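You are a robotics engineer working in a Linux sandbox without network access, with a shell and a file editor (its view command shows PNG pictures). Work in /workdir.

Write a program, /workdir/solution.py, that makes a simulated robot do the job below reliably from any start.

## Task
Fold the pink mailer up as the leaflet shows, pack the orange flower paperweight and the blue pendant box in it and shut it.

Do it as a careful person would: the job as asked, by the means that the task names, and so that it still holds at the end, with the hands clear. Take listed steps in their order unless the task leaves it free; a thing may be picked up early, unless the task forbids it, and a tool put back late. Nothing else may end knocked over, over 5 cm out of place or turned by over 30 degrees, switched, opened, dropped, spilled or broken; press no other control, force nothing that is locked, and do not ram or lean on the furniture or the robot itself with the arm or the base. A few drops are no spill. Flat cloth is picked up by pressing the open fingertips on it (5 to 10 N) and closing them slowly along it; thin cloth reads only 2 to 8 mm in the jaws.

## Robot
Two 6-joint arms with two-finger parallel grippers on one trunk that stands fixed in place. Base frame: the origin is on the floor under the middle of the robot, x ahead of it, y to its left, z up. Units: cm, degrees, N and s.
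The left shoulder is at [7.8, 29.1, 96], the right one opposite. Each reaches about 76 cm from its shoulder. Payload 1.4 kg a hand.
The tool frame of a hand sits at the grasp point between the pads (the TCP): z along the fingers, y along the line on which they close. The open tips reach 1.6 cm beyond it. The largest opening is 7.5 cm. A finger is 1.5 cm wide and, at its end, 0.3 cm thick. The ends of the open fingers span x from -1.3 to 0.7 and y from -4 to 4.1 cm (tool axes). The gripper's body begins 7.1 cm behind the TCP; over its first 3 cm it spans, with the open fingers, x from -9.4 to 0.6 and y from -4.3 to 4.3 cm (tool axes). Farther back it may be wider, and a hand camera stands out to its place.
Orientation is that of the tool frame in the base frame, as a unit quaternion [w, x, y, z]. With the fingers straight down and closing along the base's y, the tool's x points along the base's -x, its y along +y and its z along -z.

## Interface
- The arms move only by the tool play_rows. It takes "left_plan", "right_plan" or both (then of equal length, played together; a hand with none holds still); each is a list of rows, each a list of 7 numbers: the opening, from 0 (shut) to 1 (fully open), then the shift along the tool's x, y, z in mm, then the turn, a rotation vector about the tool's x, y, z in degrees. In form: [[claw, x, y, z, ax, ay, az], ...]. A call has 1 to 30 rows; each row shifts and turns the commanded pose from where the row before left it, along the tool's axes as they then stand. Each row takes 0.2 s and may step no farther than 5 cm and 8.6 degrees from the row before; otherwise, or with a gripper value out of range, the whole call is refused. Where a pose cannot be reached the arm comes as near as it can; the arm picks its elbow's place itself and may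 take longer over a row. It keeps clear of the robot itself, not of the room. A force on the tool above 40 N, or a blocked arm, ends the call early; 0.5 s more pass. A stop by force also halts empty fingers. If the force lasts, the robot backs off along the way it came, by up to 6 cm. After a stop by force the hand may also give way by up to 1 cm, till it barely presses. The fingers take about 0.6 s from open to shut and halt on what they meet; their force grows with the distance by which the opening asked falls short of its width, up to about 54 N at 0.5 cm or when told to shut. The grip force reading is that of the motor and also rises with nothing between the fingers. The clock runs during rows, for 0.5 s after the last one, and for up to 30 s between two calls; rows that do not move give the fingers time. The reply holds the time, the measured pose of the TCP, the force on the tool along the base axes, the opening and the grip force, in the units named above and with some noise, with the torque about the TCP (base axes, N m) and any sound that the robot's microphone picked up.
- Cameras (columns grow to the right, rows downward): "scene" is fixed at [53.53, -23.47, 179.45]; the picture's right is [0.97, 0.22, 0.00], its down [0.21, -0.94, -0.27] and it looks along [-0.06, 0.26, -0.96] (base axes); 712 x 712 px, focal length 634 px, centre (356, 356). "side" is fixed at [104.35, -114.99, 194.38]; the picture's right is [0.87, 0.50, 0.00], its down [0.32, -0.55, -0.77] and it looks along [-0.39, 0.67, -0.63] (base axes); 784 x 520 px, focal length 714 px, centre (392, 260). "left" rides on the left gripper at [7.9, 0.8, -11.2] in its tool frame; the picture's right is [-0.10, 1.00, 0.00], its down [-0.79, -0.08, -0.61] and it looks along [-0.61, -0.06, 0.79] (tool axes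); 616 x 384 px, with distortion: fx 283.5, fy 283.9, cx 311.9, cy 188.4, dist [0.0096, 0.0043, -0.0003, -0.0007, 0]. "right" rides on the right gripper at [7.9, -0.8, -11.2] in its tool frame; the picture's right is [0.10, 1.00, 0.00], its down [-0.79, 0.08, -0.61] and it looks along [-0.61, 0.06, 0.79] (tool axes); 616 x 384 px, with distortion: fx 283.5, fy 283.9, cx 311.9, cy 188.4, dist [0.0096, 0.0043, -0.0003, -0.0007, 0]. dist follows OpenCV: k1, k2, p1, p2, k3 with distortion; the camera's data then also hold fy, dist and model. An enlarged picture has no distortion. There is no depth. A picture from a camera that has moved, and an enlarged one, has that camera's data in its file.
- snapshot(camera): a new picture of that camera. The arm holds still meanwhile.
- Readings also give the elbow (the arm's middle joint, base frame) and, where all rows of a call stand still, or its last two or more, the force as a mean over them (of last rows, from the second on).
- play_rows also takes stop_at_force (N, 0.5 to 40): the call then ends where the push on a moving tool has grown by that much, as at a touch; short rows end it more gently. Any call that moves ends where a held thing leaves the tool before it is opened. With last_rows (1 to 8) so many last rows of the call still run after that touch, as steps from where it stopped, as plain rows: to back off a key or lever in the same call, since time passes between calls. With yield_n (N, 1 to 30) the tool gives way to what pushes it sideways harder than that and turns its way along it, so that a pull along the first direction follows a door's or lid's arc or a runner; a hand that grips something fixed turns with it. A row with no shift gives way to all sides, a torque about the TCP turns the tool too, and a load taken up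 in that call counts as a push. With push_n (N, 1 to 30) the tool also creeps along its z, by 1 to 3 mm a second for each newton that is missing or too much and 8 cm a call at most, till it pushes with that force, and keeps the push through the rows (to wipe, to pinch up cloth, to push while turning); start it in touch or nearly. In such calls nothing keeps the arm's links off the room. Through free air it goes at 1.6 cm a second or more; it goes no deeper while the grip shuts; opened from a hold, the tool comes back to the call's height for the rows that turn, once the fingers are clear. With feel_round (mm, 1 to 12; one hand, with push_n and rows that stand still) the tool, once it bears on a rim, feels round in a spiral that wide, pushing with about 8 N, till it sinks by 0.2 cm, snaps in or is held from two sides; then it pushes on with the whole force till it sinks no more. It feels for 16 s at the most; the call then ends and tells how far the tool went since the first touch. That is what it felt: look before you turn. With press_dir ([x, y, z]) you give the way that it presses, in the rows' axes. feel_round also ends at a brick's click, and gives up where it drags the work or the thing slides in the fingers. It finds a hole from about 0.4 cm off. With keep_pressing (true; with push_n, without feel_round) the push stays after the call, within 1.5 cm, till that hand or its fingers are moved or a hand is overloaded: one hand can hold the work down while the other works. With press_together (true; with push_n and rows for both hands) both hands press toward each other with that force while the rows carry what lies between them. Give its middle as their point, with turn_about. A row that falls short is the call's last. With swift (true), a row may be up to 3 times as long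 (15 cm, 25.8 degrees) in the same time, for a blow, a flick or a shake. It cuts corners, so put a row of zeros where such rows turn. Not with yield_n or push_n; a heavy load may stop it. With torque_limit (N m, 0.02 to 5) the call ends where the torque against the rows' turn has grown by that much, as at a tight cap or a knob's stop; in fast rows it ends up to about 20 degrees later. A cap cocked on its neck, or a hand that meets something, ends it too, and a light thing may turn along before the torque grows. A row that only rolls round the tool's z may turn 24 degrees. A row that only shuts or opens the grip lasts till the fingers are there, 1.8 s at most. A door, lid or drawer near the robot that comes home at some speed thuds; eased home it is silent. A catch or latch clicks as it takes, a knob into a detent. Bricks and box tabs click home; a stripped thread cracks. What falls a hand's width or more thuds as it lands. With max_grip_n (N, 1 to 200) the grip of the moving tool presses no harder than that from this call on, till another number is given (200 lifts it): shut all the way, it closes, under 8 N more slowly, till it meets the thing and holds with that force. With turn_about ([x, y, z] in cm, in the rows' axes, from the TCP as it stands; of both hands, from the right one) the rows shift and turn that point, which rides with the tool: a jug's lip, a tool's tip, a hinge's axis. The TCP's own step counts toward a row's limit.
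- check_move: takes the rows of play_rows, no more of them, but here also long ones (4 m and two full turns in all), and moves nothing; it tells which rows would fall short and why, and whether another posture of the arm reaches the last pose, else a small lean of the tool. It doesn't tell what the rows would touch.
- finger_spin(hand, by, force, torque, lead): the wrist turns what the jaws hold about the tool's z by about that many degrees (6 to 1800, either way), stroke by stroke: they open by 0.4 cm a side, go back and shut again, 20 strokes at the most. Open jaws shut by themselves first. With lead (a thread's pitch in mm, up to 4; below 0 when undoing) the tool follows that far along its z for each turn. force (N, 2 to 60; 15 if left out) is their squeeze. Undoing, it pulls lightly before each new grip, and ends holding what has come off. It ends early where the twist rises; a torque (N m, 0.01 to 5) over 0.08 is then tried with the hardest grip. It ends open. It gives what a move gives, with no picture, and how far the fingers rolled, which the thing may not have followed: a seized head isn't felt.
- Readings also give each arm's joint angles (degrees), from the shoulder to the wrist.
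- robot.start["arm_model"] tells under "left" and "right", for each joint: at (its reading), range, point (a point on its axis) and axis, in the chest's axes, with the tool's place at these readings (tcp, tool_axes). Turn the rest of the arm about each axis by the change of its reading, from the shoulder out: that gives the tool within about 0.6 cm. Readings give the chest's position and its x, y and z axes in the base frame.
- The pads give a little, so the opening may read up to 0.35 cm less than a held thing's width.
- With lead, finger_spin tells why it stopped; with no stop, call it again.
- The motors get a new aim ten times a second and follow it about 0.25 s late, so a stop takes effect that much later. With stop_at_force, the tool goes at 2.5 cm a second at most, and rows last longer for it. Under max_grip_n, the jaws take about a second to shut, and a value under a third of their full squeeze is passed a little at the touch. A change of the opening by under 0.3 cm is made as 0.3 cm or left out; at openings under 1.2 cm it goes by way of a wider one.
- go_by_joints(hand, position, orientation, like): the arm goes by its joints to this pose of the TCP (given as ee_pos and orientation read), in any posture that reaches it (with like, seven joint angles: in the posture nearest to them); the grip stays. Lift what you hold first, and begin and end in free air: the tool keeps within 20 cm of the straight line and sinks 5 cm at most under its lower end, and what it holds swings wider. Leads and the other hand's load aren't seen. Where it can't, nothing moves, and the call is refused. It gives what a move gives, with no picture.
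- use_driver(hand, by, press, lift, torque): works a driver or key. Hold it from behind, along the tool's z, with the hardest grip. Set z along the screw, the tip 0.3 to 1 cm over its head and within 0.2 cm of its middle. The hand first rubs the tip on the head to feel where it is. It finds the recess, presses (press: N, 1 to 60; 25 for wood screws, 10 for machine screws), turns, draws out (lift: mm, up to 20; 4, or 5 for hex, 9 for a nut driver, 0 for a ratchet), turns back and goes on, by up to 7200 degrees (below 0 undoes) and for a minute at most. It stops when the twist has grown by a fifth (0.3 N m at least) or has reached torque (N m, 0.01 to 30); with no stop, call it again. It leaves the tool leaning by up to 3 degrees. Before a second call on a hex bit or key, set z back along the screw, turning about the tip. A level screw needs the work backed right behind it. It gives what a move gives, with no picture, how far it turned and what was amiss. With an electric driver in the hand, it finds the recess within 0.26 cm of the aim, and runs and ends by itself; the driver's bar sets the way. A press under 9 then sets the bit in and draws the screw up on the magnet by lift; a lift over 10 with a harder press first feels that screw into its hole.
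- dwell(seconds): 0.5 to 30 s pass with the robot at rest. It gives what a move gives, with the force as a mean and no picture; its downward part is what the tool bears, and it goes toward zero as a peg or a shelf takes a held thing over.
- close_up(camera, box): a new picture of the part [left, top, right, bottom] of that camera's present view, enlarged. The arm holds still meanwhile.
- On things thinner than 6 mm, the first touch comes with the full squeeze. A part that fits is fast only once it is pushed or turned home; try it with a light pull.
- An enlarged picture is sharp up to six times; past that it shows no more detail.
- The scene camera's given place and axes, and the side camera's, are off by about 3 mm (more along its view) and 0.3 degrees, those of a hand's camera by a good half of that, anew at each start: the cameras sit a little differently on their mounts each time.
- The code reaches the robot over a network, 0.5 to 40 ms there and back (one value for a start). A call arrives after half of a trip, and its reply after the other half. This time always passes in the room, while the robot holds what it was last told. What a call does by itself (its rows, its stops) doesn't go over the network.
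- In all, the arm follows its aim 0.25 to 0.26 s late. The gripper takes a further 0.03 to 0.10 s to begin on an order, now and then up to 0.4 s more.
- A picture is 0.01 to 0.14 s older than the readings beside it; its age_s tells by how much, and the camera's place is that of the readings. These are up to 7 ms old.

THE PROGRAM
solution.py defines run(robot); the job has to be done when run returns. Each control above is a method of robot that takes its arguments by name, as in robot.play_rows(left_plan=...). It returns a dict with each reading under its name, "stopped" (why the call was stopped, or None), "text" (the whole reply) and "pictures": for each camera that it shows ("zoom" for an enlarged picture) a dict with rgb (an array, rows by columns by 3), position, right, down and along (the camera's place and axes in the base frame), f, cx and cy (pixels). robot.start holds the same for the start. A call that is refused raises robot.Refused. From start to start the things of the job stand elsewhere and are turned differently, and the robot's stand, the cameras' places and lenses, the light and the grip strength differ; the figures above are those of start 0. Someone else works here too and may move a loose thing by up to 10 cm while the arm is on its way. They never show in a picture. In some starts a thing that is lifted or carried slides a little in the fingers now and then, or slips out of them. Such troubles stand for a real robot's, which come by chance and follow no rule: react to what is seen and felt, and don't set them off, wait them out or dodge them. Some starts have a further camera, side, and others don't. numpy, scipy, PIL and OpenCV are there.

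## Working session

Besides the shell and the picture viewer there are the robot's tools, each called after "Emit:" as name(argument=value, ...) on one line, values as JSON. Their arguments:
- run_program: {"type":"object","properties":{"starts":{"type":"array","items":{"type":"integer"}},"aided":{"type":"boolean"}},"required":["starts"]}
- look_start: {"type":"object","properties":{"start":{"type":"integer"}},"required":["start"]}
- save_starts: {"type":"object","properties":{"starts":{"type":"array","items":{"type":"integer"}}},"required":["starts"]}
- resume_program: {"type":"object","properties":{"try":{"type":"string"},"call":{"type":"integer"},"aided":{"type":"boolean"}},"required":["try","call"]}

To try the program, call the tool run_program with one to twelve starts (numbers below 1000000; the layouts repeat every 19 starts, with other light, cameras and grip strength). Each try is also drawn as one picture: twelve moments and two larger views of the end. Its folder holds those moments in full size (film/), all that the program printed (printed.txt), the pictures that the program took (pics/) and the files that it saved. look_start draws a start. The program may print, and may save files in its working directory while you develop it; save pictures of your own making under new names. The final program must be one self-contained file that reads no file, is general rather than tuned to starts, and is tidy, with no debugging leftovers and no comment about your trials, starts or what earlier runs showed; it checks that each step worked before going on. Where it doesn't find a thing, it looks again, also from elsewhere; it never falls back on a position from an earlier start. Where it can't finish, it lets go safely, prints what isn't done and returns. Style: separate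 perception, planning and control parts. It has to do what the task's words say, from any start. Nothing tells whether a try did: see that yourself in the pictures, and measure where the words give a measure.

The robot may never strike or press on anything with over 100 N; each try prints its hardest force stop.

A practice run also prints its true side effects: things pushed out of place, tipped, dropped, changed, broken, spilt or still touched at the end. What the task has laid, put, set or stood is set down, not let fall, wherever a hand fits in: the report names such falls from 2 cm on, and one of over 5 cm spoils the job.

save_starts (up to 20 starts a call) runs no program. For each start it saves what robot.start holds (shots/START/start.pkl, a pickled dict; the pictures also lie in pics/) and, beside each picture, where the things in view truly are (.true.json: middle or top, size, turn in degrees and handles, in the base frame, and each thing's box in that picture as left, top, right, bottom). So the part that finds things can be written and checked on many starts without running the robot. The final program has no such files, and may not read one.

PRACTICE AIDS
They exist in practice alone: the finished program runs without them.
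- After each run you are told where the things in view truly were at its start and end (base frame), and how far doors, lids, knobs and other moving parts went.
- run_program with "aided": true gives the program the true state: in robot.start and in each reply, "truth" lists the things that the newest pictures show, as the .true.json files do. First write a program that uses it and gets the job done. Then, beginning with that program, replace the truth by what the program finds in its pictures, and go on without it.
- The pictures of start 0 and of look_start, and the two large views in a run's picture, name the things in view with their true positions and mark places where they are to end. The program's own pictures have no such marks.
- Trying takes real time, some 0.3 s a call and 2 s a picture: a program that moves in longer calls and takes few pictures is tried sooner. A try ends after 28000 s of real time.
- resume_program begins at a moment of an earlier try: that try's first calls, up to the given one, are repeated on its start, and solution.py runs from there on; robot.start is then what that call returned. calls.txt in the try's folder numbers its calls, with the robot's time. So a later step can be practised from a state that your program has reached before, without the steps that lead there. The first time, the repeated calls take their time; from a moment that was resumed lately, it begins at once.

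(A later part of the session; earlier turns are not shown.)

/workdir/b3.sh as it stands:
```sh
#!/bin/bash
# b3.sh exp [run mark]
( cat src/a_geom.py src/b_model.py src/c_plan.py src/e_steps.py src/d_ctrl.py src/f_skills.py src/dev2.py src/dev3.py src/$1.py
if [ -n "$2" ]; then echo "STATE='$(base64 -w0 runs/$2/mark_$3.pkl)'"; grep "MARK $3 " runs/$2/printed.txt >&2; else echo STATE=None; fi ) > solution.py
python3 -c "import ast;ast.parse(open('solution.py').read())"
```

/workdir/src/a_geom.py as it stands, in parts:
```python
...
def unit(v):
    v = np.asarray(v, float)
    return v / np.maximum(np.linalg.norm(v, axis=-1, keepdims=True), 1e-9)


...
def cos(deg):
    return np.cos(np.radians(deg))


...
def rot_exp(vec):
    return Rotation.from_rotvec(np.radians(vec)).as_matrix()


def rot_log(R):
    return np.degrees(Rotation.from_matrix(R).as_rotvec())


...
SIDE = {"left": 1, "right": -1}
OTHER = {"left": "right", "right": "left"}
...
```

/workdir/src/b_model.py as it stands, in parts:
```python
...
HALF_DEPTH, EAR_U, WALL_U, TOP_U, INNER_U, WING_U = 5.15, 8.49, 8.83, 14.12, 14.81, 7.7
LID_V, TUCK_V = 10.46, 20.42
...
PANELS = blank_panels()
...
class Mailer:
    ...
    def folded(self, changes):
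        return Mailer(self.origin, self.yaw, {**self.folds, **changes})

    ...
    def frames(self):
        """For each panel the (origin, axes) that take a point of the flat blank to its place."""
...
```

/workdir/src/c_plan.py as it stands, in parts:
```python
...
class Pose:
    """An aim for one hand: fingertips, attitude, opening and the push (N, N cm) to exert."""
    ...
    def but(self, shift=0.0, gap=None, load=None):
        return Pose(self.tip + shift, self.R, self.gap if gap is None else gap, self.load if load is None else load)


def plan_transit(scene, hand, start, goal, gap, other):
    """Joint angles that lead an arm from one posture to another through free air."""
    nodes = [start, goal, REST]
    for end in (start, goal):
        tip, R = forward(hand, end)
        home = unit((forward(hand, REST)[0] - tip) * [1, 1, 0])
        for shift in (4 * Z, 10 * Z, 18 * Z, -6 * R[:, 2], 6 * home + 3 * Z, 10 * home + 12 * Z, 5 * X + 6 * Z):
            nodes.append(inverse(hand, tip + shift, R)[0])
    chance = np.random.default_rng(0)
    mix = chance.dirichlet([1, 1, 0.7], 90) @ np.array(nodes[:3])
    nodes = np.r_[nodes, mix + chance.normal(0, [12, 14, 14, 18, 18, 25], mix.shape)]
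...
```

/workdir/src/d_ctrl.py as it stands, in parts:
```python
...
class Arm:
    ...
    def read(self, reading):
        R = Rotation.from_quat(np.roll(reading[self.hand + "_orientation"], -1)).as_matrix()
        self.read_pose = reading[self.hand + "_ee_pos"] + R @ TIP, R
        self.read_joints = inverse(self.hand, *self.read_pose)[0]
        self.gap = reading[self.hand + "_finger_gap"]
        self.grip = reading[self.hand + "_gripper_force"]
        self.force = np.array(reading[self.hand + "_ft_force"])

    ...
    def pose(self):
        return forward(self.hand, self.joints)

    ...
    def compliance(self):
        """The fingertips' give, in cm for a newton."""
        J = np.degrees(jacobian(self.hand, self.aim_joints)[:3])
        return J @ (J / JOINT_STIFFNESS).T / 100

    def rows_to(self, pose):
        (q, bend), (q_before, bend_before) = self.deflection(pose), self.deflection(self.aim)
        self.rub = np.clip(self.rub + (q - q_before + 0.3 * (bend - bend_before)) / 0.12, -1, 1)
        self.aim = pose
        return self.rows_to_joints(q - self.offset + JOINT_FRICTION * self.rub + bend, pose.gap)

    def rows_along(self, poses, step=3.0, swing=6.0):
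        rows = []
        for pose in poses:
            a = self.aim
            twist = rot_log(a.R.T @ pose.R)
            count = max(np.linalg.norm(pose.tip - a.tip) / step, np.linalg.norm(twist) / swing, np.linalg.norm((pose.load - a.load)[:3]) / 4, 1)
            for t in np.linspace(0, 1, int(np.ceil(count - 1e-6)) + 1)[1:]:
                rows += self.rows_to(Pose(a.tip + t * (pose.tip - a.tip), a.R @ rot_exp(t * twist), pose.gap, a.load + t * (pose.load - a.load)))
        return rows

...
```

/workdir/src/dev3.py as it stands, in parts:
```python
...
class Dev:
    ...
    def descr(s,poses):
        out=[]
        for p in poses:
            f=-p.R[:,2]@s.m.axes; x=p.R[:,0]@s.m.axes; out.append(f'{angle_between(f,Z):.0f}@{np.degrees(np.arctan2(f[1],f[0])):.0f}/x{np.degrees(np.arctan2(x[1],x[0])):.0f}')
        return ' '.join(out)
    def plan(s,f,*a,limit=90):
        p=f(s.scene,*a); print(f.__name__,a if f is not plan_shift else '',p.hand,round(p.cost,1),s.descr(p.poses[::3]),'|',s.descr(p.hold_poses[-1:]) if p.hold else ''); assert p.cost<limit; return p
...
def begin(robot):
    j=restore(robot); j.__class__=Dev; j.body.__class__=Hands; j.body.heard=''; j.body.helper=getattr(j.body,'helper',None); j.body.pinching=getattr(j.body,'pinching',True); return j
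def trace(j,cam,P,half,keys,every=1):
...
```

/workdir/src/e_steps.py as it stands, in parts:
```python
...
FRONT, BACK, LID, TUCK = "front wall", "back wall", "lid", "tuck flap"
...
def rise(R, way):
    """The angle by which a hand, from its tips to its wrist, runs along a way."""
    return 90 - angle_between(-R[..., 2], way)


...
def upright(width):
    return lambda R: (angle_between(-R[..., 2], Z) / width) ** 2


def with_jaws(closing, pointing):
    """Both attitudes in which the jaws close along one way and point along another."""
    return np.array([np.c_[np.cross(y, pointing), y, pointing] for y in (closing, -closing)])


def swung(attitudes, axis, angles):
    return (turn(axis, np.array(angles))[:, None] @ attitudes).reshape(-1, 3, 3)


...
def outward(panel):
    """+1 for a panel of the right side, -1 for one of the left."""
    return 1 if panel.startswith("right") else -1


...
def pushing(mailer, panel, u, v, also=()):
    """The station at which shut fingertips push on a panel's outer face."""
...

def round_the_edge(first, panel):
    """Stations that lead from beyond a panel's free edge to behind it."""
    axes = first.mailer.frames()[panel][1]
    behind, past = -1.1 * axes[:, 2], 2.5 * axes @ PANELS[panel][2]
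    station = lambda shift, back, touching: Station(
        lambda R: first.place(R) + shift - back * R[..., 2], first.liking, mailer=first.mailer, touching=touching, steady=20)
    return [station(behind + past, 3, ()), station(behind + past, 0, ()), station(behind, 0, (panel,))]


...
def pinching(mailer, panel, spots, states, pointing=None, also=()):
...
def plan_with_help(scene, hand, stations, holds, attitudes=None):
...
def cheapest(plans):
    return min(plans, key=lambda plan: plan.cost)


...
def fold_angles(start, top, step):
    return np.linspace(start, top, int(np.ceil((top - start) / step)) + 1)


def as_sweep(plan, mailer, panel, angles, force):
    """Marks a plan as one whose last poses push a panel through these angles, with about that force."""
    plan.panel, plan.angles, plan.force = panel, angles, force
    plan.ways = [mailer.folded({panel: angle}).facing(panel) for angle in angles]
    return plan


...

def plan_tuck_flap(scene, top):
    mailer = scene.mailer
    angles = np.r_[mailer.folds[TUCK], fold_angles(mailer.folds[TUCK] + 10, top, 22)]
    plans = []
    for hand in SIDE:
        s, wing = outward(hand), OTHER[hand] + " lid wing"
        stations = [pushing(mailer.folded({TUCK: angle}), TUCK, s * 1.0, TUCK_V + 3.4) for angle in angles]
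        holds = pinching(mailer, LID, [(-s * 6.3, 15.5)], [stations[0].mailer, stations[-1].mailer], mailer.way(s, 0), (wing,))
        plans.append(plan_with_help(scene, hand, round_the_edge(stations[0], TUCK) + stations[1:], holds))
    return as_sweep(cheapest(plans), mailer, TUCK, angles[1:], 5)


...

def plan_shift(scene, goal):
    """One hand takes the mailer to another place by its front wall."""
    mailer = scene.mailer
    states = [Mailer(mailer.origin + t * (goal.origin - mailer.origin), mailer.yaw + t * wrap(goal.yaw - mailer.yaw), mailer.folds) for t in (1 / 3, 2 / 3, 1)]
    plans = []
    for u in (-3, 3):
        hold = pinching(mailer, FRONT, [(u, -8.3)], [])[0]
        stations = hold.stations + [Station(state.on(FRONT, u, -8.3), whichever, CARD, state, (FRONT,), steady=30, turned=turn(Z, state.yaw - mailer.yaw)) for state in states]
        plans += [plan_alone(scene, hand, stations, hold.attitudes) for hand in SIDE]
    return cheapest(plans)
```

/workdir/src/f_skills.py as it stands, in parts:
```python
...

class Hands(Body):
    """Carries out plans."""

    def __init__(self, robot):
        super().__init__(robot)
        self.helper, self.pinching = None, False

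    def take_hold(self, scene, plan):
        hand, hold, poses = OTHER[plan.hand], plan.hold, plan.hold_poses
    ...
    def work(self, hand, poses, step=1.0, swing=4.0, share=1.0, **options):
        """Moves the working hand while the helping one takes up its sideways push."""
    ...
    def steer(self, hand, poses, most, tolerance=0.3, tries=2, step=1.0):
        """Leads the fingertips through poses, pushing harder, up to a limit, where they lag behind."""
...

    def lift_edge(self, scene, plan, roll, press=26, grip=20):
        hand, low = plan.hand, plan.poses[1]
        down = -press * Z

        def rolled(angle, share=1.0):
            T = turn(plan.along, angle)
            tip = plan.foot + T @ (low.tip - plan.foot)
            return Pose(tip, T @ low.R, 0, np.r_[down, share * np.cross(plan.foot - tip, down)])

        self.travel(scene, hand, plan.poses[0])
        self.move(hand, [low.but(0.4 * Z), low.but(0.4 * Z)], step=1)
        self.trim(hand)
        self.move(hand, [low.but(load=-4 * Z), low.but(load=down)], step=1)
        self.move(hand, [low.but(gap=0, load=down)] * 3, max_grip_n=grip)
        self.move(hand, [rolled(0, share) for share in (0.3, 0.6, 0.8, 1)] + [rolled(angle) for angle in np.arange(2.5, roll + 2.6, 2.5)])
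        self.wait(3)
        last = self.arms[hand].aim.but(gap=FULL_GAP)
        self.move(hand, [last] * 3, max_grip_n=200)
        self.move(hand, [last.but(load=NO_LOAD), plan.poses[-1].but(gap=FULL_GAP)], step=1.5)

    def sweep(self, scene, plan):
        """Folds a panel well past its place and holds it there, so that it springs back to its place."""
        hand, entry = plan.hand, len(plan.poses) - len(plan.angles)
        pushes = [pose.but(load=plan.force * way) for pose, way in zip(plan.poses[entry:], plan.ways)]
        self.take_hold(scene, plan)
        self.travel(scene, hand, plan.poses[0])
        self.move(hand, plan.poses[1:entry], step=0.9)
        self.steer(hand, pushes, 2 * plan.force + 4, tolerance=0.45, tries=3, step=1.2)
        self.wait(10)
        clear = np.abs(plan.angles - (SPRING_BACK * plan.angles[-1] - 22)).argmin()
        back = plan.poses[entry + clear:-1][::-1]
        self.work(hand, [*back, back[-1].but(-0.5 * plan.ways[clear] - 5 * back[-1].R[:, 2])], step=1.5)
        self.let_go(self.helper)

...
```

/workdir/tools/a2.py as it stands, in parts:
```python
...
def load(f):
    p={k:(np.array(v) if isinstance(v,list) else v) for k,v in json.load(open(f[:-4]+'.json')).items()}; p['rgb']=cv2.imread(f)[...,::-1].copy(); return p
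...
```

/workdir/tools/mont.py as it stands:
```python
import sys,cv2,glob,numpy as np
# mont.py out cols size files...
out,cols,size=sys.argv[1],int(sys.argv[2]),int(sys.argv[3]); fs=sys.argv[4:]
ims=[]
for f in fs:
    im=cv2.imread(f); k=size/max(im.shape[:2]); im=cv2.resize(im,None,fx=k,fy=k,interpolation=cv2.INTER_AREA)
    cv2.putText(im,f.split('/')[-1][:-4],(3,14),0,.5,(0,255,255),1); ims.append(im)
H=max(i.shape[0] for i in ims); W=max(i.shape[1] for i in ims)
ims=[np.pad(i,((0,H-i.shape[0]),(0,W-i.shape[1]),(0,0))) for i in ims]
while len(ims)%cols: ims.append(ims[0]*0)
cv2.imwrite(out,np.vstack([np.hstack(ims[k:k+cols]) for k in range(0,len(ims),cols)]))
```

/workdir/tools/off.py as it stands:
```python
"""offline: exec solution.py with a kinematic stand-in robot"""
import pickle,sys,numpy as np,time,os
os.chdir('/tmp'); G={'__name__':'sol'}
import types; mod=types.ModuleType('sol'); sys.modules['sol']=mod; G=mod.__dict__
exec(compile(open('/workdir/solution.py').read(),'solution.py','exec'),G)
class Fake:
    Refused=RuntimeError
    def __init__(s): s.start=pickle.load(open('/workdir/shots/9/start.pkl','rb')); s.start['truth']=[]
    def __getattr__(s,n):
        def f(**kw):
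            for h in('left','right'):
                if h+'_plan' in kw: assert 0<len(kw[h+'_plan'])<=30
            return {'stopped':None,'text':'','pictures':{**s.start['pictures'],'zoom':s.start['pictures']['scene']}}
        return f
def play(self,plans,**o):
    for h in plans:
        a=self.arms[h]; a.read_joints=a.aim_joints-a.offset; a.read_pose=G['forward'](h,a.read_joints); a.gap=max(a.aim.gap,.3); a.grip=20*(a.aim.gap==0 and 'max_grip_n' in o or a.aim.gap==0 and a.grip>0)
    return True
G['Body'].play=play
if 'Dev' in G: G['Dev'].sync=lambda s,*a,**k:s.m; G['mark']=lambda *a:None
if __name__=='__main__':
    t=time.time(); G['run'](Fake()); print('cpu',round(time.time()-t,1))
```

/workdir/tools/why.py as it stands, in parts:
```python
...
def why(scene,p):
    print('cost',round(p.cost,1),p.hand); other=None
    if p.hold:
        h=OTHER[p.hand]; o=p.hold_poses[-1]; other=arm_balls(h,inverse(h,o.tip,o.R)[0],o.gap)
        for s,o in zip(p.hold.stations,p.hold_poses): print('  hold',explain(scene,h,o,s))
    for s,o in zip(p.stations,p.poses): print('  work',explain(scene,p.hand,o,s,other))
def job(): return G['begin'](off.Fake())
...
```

View /tmp/m.png

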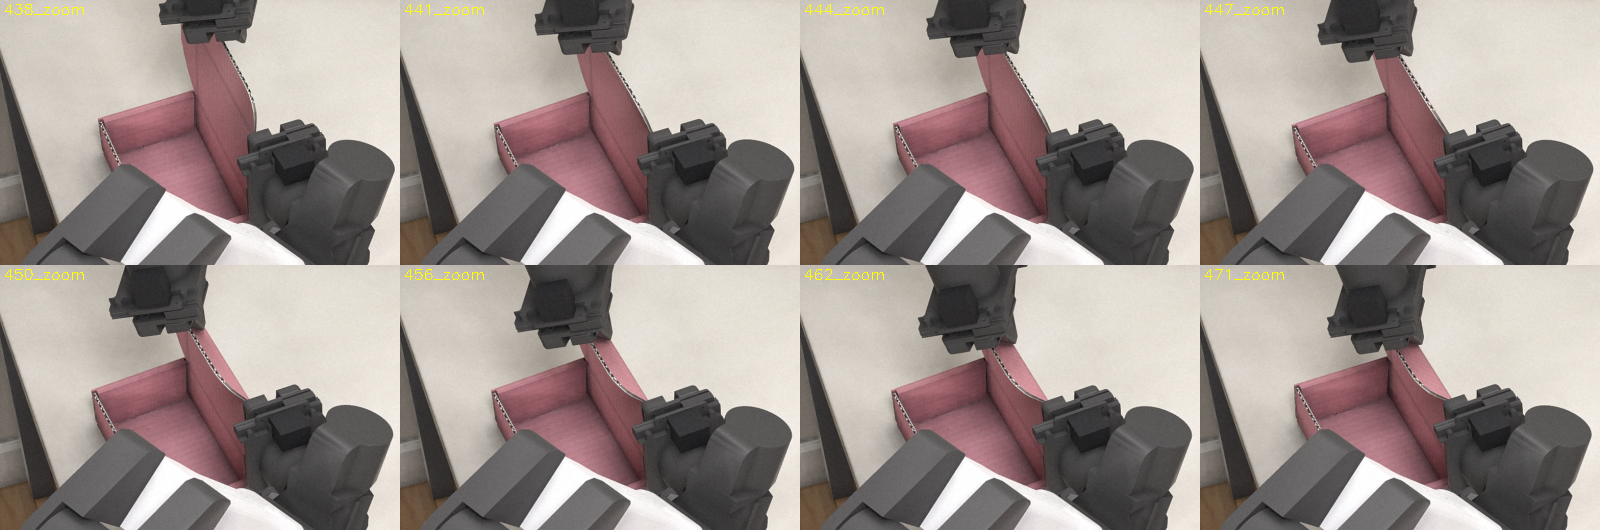

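```bash
cd /workdir && python3 - <<'E'
s=open('src/f_skills.py').read()
s=s.replace("""    def lift_edge(self""","""    def push_along(self, hand, poses, ways, force, lead=5):
        \"\"\"Pushes the fingertips along a path, aiming just ahead of them, and harder where they stall.\"\"\"
        arm, path = self.arms[hand], finely([pose.but(load=way) for pose, way in zip(poses, ways)], 0.25)
        tips, last = np.array([pose.tip for pose in path]), len(path) - 1
        at, push, aside, stalls = 0, force, np.zeros(3), 0
        while at < last - 1 and stalls < 6:
            aim = min(at + lead, last)
            way = unit(path[aim].load[:3])
            self.work(hand, [path[aim].but(load=push * way + aside)], step=1.3, swing=6)
            now = at + np.linalg.norm(tips[at:aim + 8] - arm.tip, axis=1).argmin()
            off, tangent = tips[now] - arm.tip, unit(tips[min(now + 2, last)] - tips[max(now - 2, 0)])
            aside = 0.8 * aside + 0.6 * np.linalg.solve(arm.compliance() + 0.08 * np.eye(3), off - tangent * (off @ tangent))
            push = np.clip(push + 2.2 * (0.8 - min((now - at) / (aim - at), 1.3)), 0, 2 * force + 7)
            stalls = 0 if now > at + 1 else stalls + 1
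            at = now
            if DEBUG: print('   push', at, last, round(push, 1), aside, off)
        return at >= last - 3

    def lift_edge(self""")
s=s.replace("""        pushes = [pose.but(load=plan.force * way) for pose, way in zip(plan.poses[entry:], plan.ways)]
""","")
s=s.replace("self.steer(hand, pushes, 2 * plan.force + 4, tolerance=0.45, tries=3, step=1.2)","self.push_along(hand, plan.poses[entry - 1:], plan.ways[:1] + plan.ways, plan.force)")
s=s.replace("class Hands(Body):","DEBUG = True\n\n\nclass Hands(Body):")
open('src/f_skills.py','w').write(s)
s=open('src/c_plan.py').read()
s=s.replace("""

def plan_transit(""","""
    def toward(self, other, share):
        R = self.R @ rot_exp(share * rot_log(self.R.T @ other.R))
        return Pose(self.tip + share * (other.tip - self.tip), R, other.gap, self.load + share * (other.load - self.load))


def finely(poses, step):
    path = poses[:1]
    for a, b in zip(poses, poses[1:]):
        count = int(max(np.linalg.norm(b.tip - a.tip), np.linalg.norm(rot_log(a.R.T @ b.R)) / 25) / step) + 1
        path += [a.toward(b, (k + 1) / count) for k in range(count)]
    return path


def plan_transit(""")
open('src/c_plan.py','w').write(s)
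s=open('src/d_ctrl.py').read()
s=s.replace("rows += self.rows_to(Pose(a.tip + t * (pose.tip - a.tip), a.R @ rot_exp(t * twist), pose.gap, a.load + t * (pose.load - a.load)))","rows += self.rows_to(a.toward(pose, t))")
open('src/d_ctrl.py','w').write(s)
s=open('src/e_steps.py').read()
s=s.replace("TUCK_V + 3.4)","TUCK_V + 3.6)")
open('src/e_steps.py','w').write(s)
E
cat > src/e43.py <<'E'
def run(robot):
    j=begin(robot); b=j.body
    off=trace(j,'side',(0,3,10),13,(LID,TUCK),2); j.sweep(plan_tuck_flap,172); off()
    j.sweep(plan_wing,'left lid wing',158); off=trace(j,'side',(0,3,10),16,(LID,'right lid wing'),2);  j.sweep(plan_wing,'right lid wing',158)
E
./b3.sh e43 070_start9 RL; python3 tools/off.py | grep -v TEXT | grep -v '^  '
```

```text
plan_tuck_flap (172,) left 21.7 16@-150/x149 16@-150/x149 16@-150/x149 16@-150/x149 | 80@0/x-7
plan_wing ('left lid wing', 158) left 15.9 32@180/x-0 32@180/x-0 32@180/x-0 48@-167/x-6 | 40@-1/x1
plan_wing ('right lid wing', 158) right 17.0 40@-15/x-117 32@-18/x-118 32@-18/x-118 48@-26/x-119 | 1@-90/x180
cpu 5.2MARK RL call 373 t 0
```

Emit:
resume_program(try="070_start9", call=373, aided=true)

```text
start 9: the program ran to its end; ended at 844 s after 86 calls; force stops 0; side effects: none; picture: runs/073_start9/film.png
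truly, at the start (base frame, cm): pink mailer middle [41.8, 21.4, 74.1], turned -86.0 degrees; orange flower paperweight middle [52.8, -17.4, 76.2], turned -56.0 degrees; pink mailer inside top [42.2, 21.4, 74.3], turned -86.0 degrees; blue pendant box middle [61.5, -11.5, 76.1], turned -51.0 degrees; pink mailer front wall middle [34.1, 20.8, 74.1], turned to 0.0 degrees (shut 90.0, open 0.0); pink mailer left front ear middle [33.4, 31.5, 74.1], turned to -0.0 degrees (shut 90.0, open 0.0); pink mailer right front ear middle [35.0, 10.1, 74.1], turned to -0.0 degrees (shut 90.0, open 0.0); pink mailer left outer wall middle [41.0, 32.8, 74.1], turned to -0.0 degrees (shut 90.0, open 0.0); pink mailer right outer wall middle [42.7, 9.9, 74.1], turned to -0.0 degrees (shut 90.0, open 0.0); pink mailer left wall top middle [40.8, 35.8, 74.1], turned to -0.0 degrees (shut 90.0, open 0.0); pink mailer back wall middle [49.6, 21.9, 74.1], turned to -0.0 degrees (shut 90.0, open 0.0); pink mailer left inner wall middle [40.6, 38.7, 74.1], turned to -0.0 degrees (shut 90.0, open 0.0); pink mailer right wall top middle [42.9, 6.9, 74.1], turned to -0.0 degrees (shut 90.0, open 0.0); pink mailer left back ear middle [48.7, 32.6, 74.1], turned to 0.0 degrees (shut 90.0, open 0.0); pink mailer right back ear middle [50.3, 11.2, 74.1], turned to 0.0 degrees (shut 90.0, open 0.0); pink mailer right inner wall middle [43.1, 4.0, 74.1], turned to -0.0 degrees (shut 90.0, open 0.0)
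truly, at the end (base frame, cm): pink mailer middle [40.2, 16.8, 74.1], turned -82.0 degrees; orange flower paperweight middle [52.8, -17.4, 76.2], turned -56.0 degrees; blue pendant box middle [61.5, -11.5, 76.1], turned -51.0 degrees; pink mailer tuck flap middle [42.8, 17.1, 91.4], turned to 15.3 degrees (shut 90.0, open 0.0); pink mailer left lid wing middle [43.1, 26.9, 84.4], turned to 3.9 degrees (shut 90.0, open 0.0); pink mailer lid middle [44.6, 17.4, 84.4], turned to 9.6 degrees (shut 90.0, open 0.0); pink mailer left wall top middle [39.0, 25.2, 79.5], turned to 81.8 degrees (shut 90.0, open 0.0); pink mailer left inner wall middle [39.1, 24.8, 77.0], turned to 97.3 degrees (shut 90.0, open 0.0); pink mailer left outer wall middle [39.0, 25.5, 76.8], turned to 89.5 degrees (shut 90.0, open 0.0); pink mailer right lid wing middle [45.1, 7.9, 84.3], turned to 24.5 degrees (shut 90.0, open 0.0); pink mailer front wall middle [35.1, 16.1, 76.8], turned to 90.8 degrees (shut 90.0, open 0.0); pink mailer back wall middle [45.3, 17.5, 76.8], turned to 89.5 degrees (shut 90.0, open 0.0); pink mailer right wall top middle [41.4, 8.3, 79.5], turned to 83.1 degrees (shut 90.0, open 0.0); pink mailer right inner wall middle [41.3, 8.7, 77.0], turned to 96.1 degrees (shut 90.0, open 0.0); pink mailer right outer wall middle [41.4, 8.0, 76.8], turned to 89.5 degrees (shut 90.0, open 0.0); pink mailer right back ear middle [44.3, 8.7, 76.7], turned to 89.4 degrees (shut 90.0, open 0.0)
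truly, parts that move: pink mailer front wall turns from 90 (shut) to 0 (open) degrees: 0 at the start, 0 to 91.4 on the way, 90.8 at the end; pink mailer left front ear turns from 90 (shut) to 0 (open) degrees: -0 at the start, -0 to 89.5 on the way, 89.4 at the end; pink mailer right front ear turns from 90 (shut) to 0 (open) degrees: -0 at the start, -0 to -0 on the way, -0 at the end; pink mailer left outer wall turns from 90 (shut) to 0 (open) degrees: -0 at the start, -0 to 89.5 on the way, 89.5 at the end; pink mailer right outer wall turns from 90 (shut) to 0 (open) degrees: -0 at the start, -0 to 89.5 on the way, 89.5 at the end; pink mailer left wall top turns from 90 (shut) to 0 (open) degrees: -0 at the start, -0 to 81.8 on the way, 81.8 at the end; pink mailer back wall turns from 90 (shut) to 0 (open) degrees: -0 at the start, -0 to 91.5 on the way, 89.5 at the end; pink mailer left inner wall turns from 90 (shut) to 0 (open) degrees: -0 at the start, -0 to 97.3 on the way, 97.3 at the end
=97
MARK TF call 406 t 0
plan_wing ('left lid wing', 158) left 8.1 8@135/x0 8@135/x0 16@-150/x-1 32@-126/x-4 | 40@-1/x1
   push 11 49 1.9 [-0.09  0.32  0.36] [-0.05  0.25  0.14]
   push 16 49 1.5 [ 0.09 -0.02 -0.07] [ 0.06 -0.22 -0.12]
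   push 19 49 1.9 [ 0.47 -0.45 -0.67] [ 0.16 -0.28 -0.15]
   push 20 49 3.2 [ 0.08  0.03 -0.8 ] [-0.45  0.35 -0.36]
   push 24 49 3.2 [-0.33  0.24 -0.94] [-0.68  0.1  -0.39]
   push 29 49 2.8 [-0.44  0.   -1.27] [-0.53 -0.14 -0.4 ]
   push 34 49 2.3 [-0.26 -0.85 -2.26] [-0.86 -0.44 -0.81]
   push 39 49 1.9 [-0.05 -2.03 -3.07] [-0.94 -0.96 -0.79]
   push 45 49 1.0 [ 0.14 -3.63 -3.45] [-0.82 -1.57 -0.44]
   push 49 49 0.6 [ 0.11 -4.61 -3.25] [-0.87 -1.27 -0.16]
LLW | moved [ 0.05 -0.51] 1.0 tilt 0 FW=90 BW=91 L=13 TF=15 RFE=89 RBE=89 ROW=90 RWT=83 RIW=96 RLW=1 LFE=89 LBE=89 LOW=90 LWT=82 LIW=97 LLW=4
MARK LLW call 429 t 0
plan_wing ('right lid wing', 158) right 20.3 24@-23/x-148 24@-45/x-149 32@-54/x-149 48@-64/x-151 | 50@180/x-179
  432 l [12.9, 1.3] L [-3.03 -5.85  3.07] R [ 45.23 -14.17  37.81] moved [0. 0.] 0 gaps 3.0 2.95
  435 l [12.8, 1.3] L [-2.97 -5.05  2.9 ] R [ 45.05 -14.46  37.84] moved [-0.06 -0.5 ] 1 gaps 0.27 2.95
  438 r [12.8, 1.3] L [-2.96 -5.05  2.9 ] R [11.02  6.19 10.37] moved [-0.06 -0.5 ] 1 gaps 0.27 0.0
   push 12 50 1.9 [-0.57 -0.7   1.24] [-0.12 -0.08  0.85]
  441 rl [19.3, 25.0] L [-3.04 -4.87  2.94] R [10.8   3.1   8.72] moved [ 0.03 -0.61] 0 gaps 0.28 0.0
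   push 16 50 1.9 [-0.63 -0.79  1.35] [-0.15 -0.03  0.15]
   push 18 50 2.8 [-0.7  -0.9   1.45] [-0.04 -0.12  0.18]
  444 rl [19.2, 54.6] L [-2.93 -4.93  2.99] R [9.86 1.79 8.55] moved [ 0.03 -0.61] 0 gaps 0.27 0.0
   push 23 50 2.3 [-0.51 -0.67  1.16] [ 0.12 -0.    0.06]
   push 32 50 1.2 [ 0.76 -0.29  0.53] [1.31 0.22 0.41]
  447 rl [9.1, 29.8] L [-2.88 -5.14  2.9 ] R [6.51 1.66 9.39] moved [-0.06 -0.5 ] 1 gaps 0.27 0.0
   push 39 50 0.1 [ 0.98  0.08 -0.04] [ 0.12 -0.08 -0.22]
   push 44 50 0.0 [0.63 0.09 0.03] [-0.1   0.16  0.04]
  450 rl [7.3, 22.0] L [-3.   -5.09  2.91] R [5.03 3.63 9.9 ] moved [ 0.04 -0.51] 1 gaps 0.27 0.0
   push 50 50 0.0 [ 0.93  0.75 -0.63] [-0.02  0.22 -0.35]
  454 l [9.6, 24.5] L [-2.95 -4.74  3.07] R [10.95 -0.68 12.91] moved [ 0.04 -0.51] 1 gaps 2.95 0.0
  457 l [9.6, 24.5] L [-13.71  -5.41  38.05] R [11.1  -0.72 12.89] moved [-0.06 -0.5 ] 1 gaps 2.95 0.0
RLW | moved [-0.06 -0.5 ] 1.0 tilt 0 FW=91 BW=90 L=10 TF=15 RFE=89 RBE=89 ROW=90 RWT=83 RIW=96 RLW=24 LFE=89 LBE=89 LOW=90 LWT=82 LIW=97 LLW=4
MARK RLW call 459 t 0
```

```bash
cd /workdir && cut -c1-150 runs/073_start9/printed.txt | head -27; python3 tools/mont.py /tmp/m.png 4 400 $(ls runs/073_start9/pics/*zoom.png | sed -n '3p;4p;5p;6p;7p;17p;18p;19p')
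```

```text
plan_tuck_flap (172,) left 21.7 16@-150/x149 16@-150/x149 16@-150/x149 16@-150/x149 | 80@0/x-7
  376 r [-0.6, -0.0] L [-13.09  -8.91  38.17] R [ 6.34  5.09 10.65] moved [0. 0.] 0 gaps 3.0 2.97
  379 r [-0.3, -0.0] L [-13.09  -8.71  38.2 ] R [ 6.35  5.58 10.53] moved [-0.01 -0.2 ] 0 gaps 3.0 0.25
  382 l [-0.4, -0.0] L [-0.98  7.73 19.21] R [ 6.36  5.59 10.53] moved [-0.01 -0.2 ] 0 gaps 0.0 0.25
   push 12 54 3.9 [-0.57 -0.04  1.37] [-0.18 -0.15  0.8 ]
  385 lr [0.7, 23.3] L [-1.15  4.76 18.11] R [ 6.53  5.9  10.57] moved [ 0.25 -0.91] 4 gaps 0.0 0.31
   push 18 54 3.0 [-0.85 -0.21  1.77] [-0.15 -0.23  0.36]
   push 20 54 3.9 [-0.9  -0.28  1.78] [-0.14 -0.15  0.15]
  388 lr [1.4, 33.7] L [-0.99  3.91 17.71] R [ 6.53  5.68 10.55] moved [ 0.25 -1.01] 5 gaps 0.0 0.31
   push 23 54 4.3 [-0.79 -0.3   1.5 ] [-0.06 -0.09  0.01]
   push 23 54 6.1 [-0.74 -0.33  1.35] [-0.05 -0.1   0.09]
  391 lr [1.4, 35.4] L [-1.04  3.72 17.49] R [ 6.53  5.7  10.54] moved [ 0.25 -1.01] 5 gaps 0.0 0.29
   push 24 54 7.4 [-0.63 -0.37  1.11] [-0.   -0.12  0.04]
   push 25 54 8.7 [-1.2  -0.28  1.87] [-0.5  -0.02  0.31]
  394 lr [1.4, 36.8] L [-0.85  4.13 16.77] R [ 6.53  5.7  10.54] moved [ 0.25 -1.01] 5 gaps 0.0 0.29
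   push 26 54 10.1 [-1.91 -0.18  2.77] [-0.71  0.01  0.38]
   push 26 54 11.8 [-2.53 -0.07  3.57] [-0.71  0.04  0.45]
  397 lr [1.4, 37.4] L [-0.81  4.15 16.58] R [ 6.61  5.77 10.52] moved [ 0.25 -1.01] 5 gaps 0.0 0.29
   push 26 54 13.6 [-3.12  0.03  4.34] [-0.74  0.04  0.57]
  401 r [0.2, 20.3] L [-1.96  2.13 20.81] R [ 6.33  5.66 11.08] moved [-0.05 -1.  ] 3 gaps 0.0 3.02
  404 l [0.2, 20.3] L [-13.9   -7.15  37.7 ] R [11.5   5.63 10.71] moved [-0.05 -1.  ] 3 gaps 0.0 3.02
TF | moved [-0.05 -1.  ] 3.0 tilt 0 FW=89 BW=91 TF=20 RFE=89 RBE=89 ROW=90 RWT=83 RIW=96 RLW=1 LFE=89 LBE=89 LOW=90 LWT=82 LIW=97
MARK TF call 406 t 0
plan_wing ('left lid wing', 158) left 8.1 8@135/x0 8@135/x0 16@-150/x-1 32@-126/x-4 | 40@-1/x1
   push 11 49 1.9 [-0.09  0.32  0.36] [-0.05  0.25  0.14]
   push 16 49 1.5 [ 0.09 -0.02 -0.07] [ 0.06 -0.22 -0.12]
   push 19 49 1.9 [ 0.47 -0.45 -0.67] [ 0.16 -0.28 -0.15]
```

View /tmp/m.png

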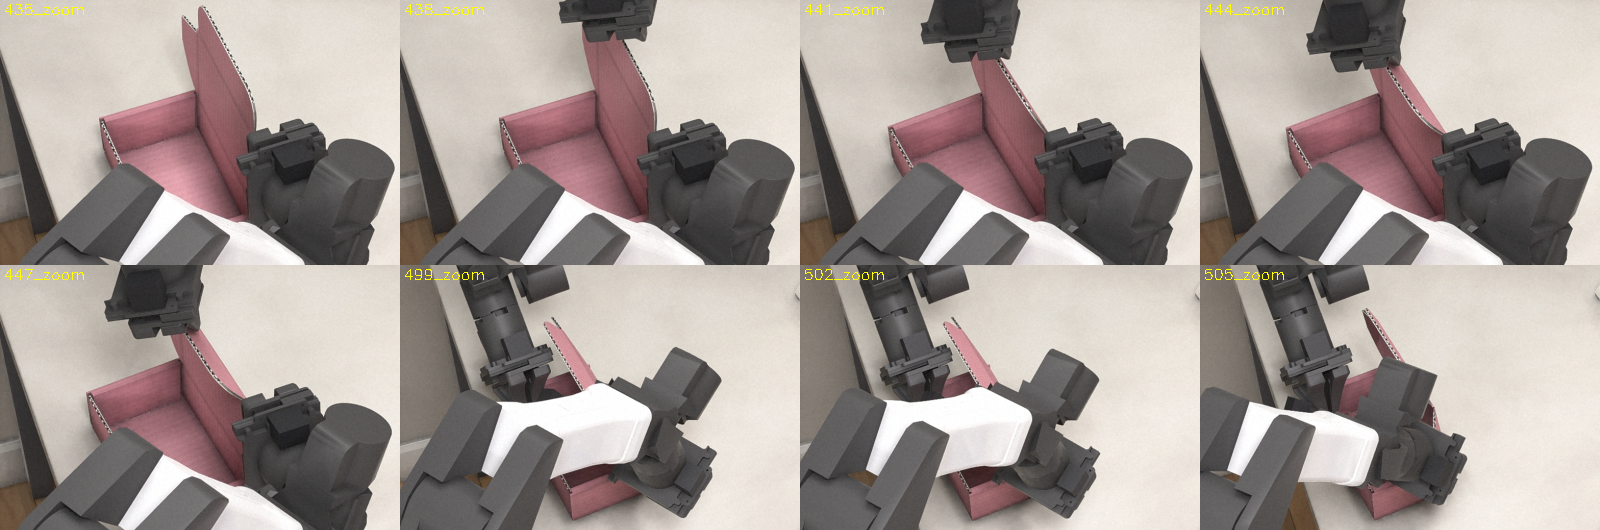

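```bash
cd /workdir
python3 - <<'E'
s=open('src/e_steps.py').read()
s=s.replace("""def round_the_edge(""","""def paddling(mailer, panel, u, v, slant, leans):
    \"\"\"Like pushing, with the fingers at a slant to the panel: below 0 they lie across its free edge.\"\"\"
    station, axes = pushing(mailer, panel, u, v), mailer.frames()[panel][1]
    out, normal = axes @ PANELS[panel][2], -axes[:, 2]
    crease = np.cross(out, normal)
    along = swung(with_jaws(normal, -out), out, range(0, 180, 30))
    spread = np.array([-8, 0, 8]) if slant < 0 else np.arange(-36, 37, 12)
    station.attitudes = swung(swung(along, normal, leans), crease, slant + spread)
    station.liking = lambda R: ((rise(R, normal) - slant) / (8 if slant < 0 else 25)) ** 2 + upright(130)(R)
    station.steady = 0.5
    return station


def round_the_edge(""")
s=s.replace("""first.liking, mailer=first.mailer, touching=touching, steady=20)""","""first.liking, mailer=first.mailer, touching=touching, steady=20, attitudes=first.attitudes)""")
old=s[s.index("def plan_tuck_flap("):s.index("def plan_shift(")]
new='''def paddle_stroke(start, top):
    """(fold, distance of the fingertips from the crease, slant) along a stroke that folds a short flap."""
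    angles = np.r_[start, fold_angles(start + 15, top, 20)]
    return zip(angles, np.interp(angles, [50, 95], [2.6, 3.4]), np.interp(angles, [45, 70, 100, 170], [-10, 2, 25, 45]))


def plan_tuck_flap(scene, top):
    mailer, plans = scene.mailer, []
    for hand in SIDE:
        s, wing = outward(hand), OTHER[hand] + " lid wing"
        stations = [paddling(mailer.folded({TUCK: angle}), TUCK, 0, TUCK_V + reach, slant, range(-40, 41, 10))
                    for angle, reach, slant in paddle_stroke(mailer.folds[TUCK], top)]
        holds = pinching(mailer, LID, [(-s * 5.0, 15.2)], [stations[0].mailer, stations[-1].mailer], mailer.way(s, 0), (wing,))
        holds[0].press, holds[0].pinch = 10, 45
        plans.append(plan_with_help(scene, hand, round_the_edge(stations[0], TUCK) + stations[1:], holds))
    return as_sweep(cheapest(plans), mailer, TUCK, np.array([station.mailer.folds[TUCK] for station in stations[1:]]), 4)


def plan_wing(scene, wing, top):
    mailer, s, start = scene.mailer, outward(wing), scene.mailer.folds[wing]
    giving = lambda angle: mailer.folded({wing: angle, LID: mailer.folds[LID] + 7 * cos(angle) * (angle > start)})
    stations = [paddling(giving(angle), wing, s * (WING_U + reach), LID_V + 4.1, slant, s * np.arange(0, 25 if slant < 0 else 61, 8))
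                for angle, reach, slant in paddle_stroke(start, top)]
    holds = pinching(mailer, FRONT, [(-s * u, -8.2) for u in (3, 5.5)], [mailer])
    plan = plan_with_help(scene, wing.split()[0], round_the_edge(stations[0], wing) + stations[1:], holds)
    return as_sweep(plan, mailer, wing, np.array([station.mailer.folds[wing] for station in stations[1:]]), 2.5)


'''
s=s.replace(old,new)
open('src/e_steps.py','w').write(s)
s=open('src/f_skills.py').read()
s=s.replace("way = unit(path[aim].load[:3])","way = unit(path[at].load[:3])")
open('src/f_skills.py','w').write(s)
E
./b3.sh e43 070_start9 RL; cat > /tmp/t.py <<'E'
import sys,time; sys.path.insert(0,'/workdir/tools')
from why import *
j=job(); s=j.scene; f=s.mailer.folds
p=plan_tuck_flap(s,172); why(s,p); print(j.descr(p.poses)); print(np.array([(q.tip-s.mailer.origin)@s.mailer.axes for q in p.poses]).T)
s.mailer=s.mailer.folded({TUCK:100})
for w in('left','right'):
    p=plan_wing(s,w+' lid wing',158); print(p.cost,j.descr(p.poses)); print(np.array([(q.tip-s.mailer.origin)@s.mailer.axes for q in p.poses]).T)
E
timeout 300 python3 /tmp/t.py
```

```text
cost 192.4 right
  hold spare 20 q [-17.  48.  81.  68.  42.  69.] like 1.2 room 3.4 [(2.9, 'tuck flap', 'finger3'), (3.6, 'left lid wing', 'finger12')]
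  hold spare 26 q [-12.  49.  88.  56.  41.  76.] like 0.0 room 0.3 [(0.9, 'left lid wing', 'palm'), (2.2, 'tuck flap', 'finger8')]
  hold spare 24 q [-14.  55.  84.  60.  32.  69.] like 0.0 room -0.7 [(-0.1, 'left lid wing', 'palm'), (1.9, 'tuck flap', 'finger8')]
  hold spare 19 q [-15.  63.  78.  69.  23.  59.] like 0.0 room -0.6 [(-0.0, 'left lid wing', 'finger11'), (0.1, 'tuck flap', 'finger3')]
  work spare 9 q [  43.   48.   50.   43.   69. -109.] like 0.3 room 6.1 [(3.8, 'tuck flap', 'finger4'), (7.0, 'right lid wing', 'finger4')] arms 12.8
  work spare 8 q [  44.   54.   44.   43.   70. -108.] like 0.3 room 3.2 [(2.1, 'tuck flap', 'finger4'), (5.3, 'right lid wing', 'finger7')] arms 10.2
  work spare 10 q [  44.   53.   51.   37.   70. -108.] like 0.3 room 1.1 [(1.6, 'tuck flap', 'finger11'), (4.0, 'lid', 'finger4')] arms 8.3
  work spare 15 q [ 48.  47.  62.  27.  76. -79.] like 0.2 room 1.6 [(2.0, 'tuck flap', 'finger11'), (3.8, 'lid', 'finger3')] arms 8.0
  work spare 26 q [ 53.  38.  90.  -9.  92. -61.] like 0.4 room 2.0 [(2.3, 'tuck flap', 'finger11'), (3.6, 'lid', 'finger3')] arms 7.8
  work spare 30 q [ 55.  37.  98. -22.  97. -65.] like 0.3 room 2.4 [(2.7, 'tuck flap', 'finger11'), (3.9, 'lid', 'finger3')] arms 7.5
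  work spare 30 q [ 56.  37. 100. -20.  97. -63.] like 0.3 room 3.1 [(3.3, 'tuck flap', 'finger11'), (4.3, 'lid', 'finger3')] arms 7.0
  work spare 32 q [ 57.  38. 104. -30. 100. -66.] like 0.3 room 3.8 [(3.9, 'tuck flap', 'finger11'), (4.4, 'lid', 'finger3')] arms 6.5
  work spare 32 q [ 57.  40. 104. -30.  99. -65.] like 0.4 room 4.3 [(4.1, 'lid', 'finger3'), (4.4, 'tuck flap', 'finger11')] arms 5.8
  work spare 22 q [ 58.  51. 109. -66. 105. -56.] like 0.4 room 3.3 [(3.9, 'front wall', 'cam'), (4.0, 'lid', 'finger3')] arms 5.0
  work spare 19 q [ 58.  54. 107. -69. 105. -58.] like 0.5 room 2.7 [(3.2, 'lid', 'finger3'), (3.3, 'front wall', 'palm')] arms 4.3
  work spare 16 q [ 57.  58. 105. -72. 104. -60.] like 0.5 room 1.8 [(2.1, 'lid', 'finger3'), (2.4, 'front wall', 'palm')] arms 3.9
43@-19/x67 43@-19/x67 43@-19/x67 45@-26/x46 61@-43/x33 66@-45/x36 64@-45/x35 68@-46/x36 67@-46/x36 86@-50/x38 88@-50/x39 90@-50/x40
[[ 1.93  0.    0.    0.    0.    0.    0.    0.    0.    0.    0.    0.  ]
 [ 8.77  9.43  9.37  6.64  5.25  3.98  2.74  2.05  2.07  2.47  3.3   4.36]
 [22.63 20.43 17.93 18.38 18.41 17.92 16.9  15.81 14.68 13.65 12.71 12.15]]
3341.8225795700564 90@-162/x108 90@-162/x108 90@-162/x107 93@-147/x-55 93@-145/x-53 92@-130/x-39 91@-149/x-58 89@-144/x-54 87@-66/x-154 86@-53/x-90 84@-64/x-145 83@-63/x-90
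[[-15.66 -12.8  -10.3  -10.54 -10.39 -10.02  -9.34  -8.42  -8.1   -6.5   -5.46  -4.69]
 [  7.06   8.     7.84   5.37   4.26   3.51   2.62   2.07   1.83   2.32   3.09   4.16]
 [  9.52   9.5    9.5    9.59   9.5    9.47   9.5    9.61   9.75   9.83   9.84   9.74]]
573.0310248377721 90@-10/x-100 90@-10/x-100 90@-10/x-100 92@-17/x-108 93@-35/x-130 93@-66/x29 91@-103/x-13 89@-96/x-6 87@-90/x-2 85@-79/x2 83@-92/x-170 82@-92/x-169
[[15.76 12.8  10.3  10.45 10.38 11.01 13.27  9.28  7.55  6.3   5.38  4.68]
 [ 6.98  7.5   7.51  5.04  4.24  4.32  4.15  2.12  1.97  2.45  3.18  4.19]
 [ 9.52  9.51  9.51  9.56  9.49  9.52  9.54  9.61  9.74  9.82  9.83  9.74]]MARK RL call 373 t 0
```

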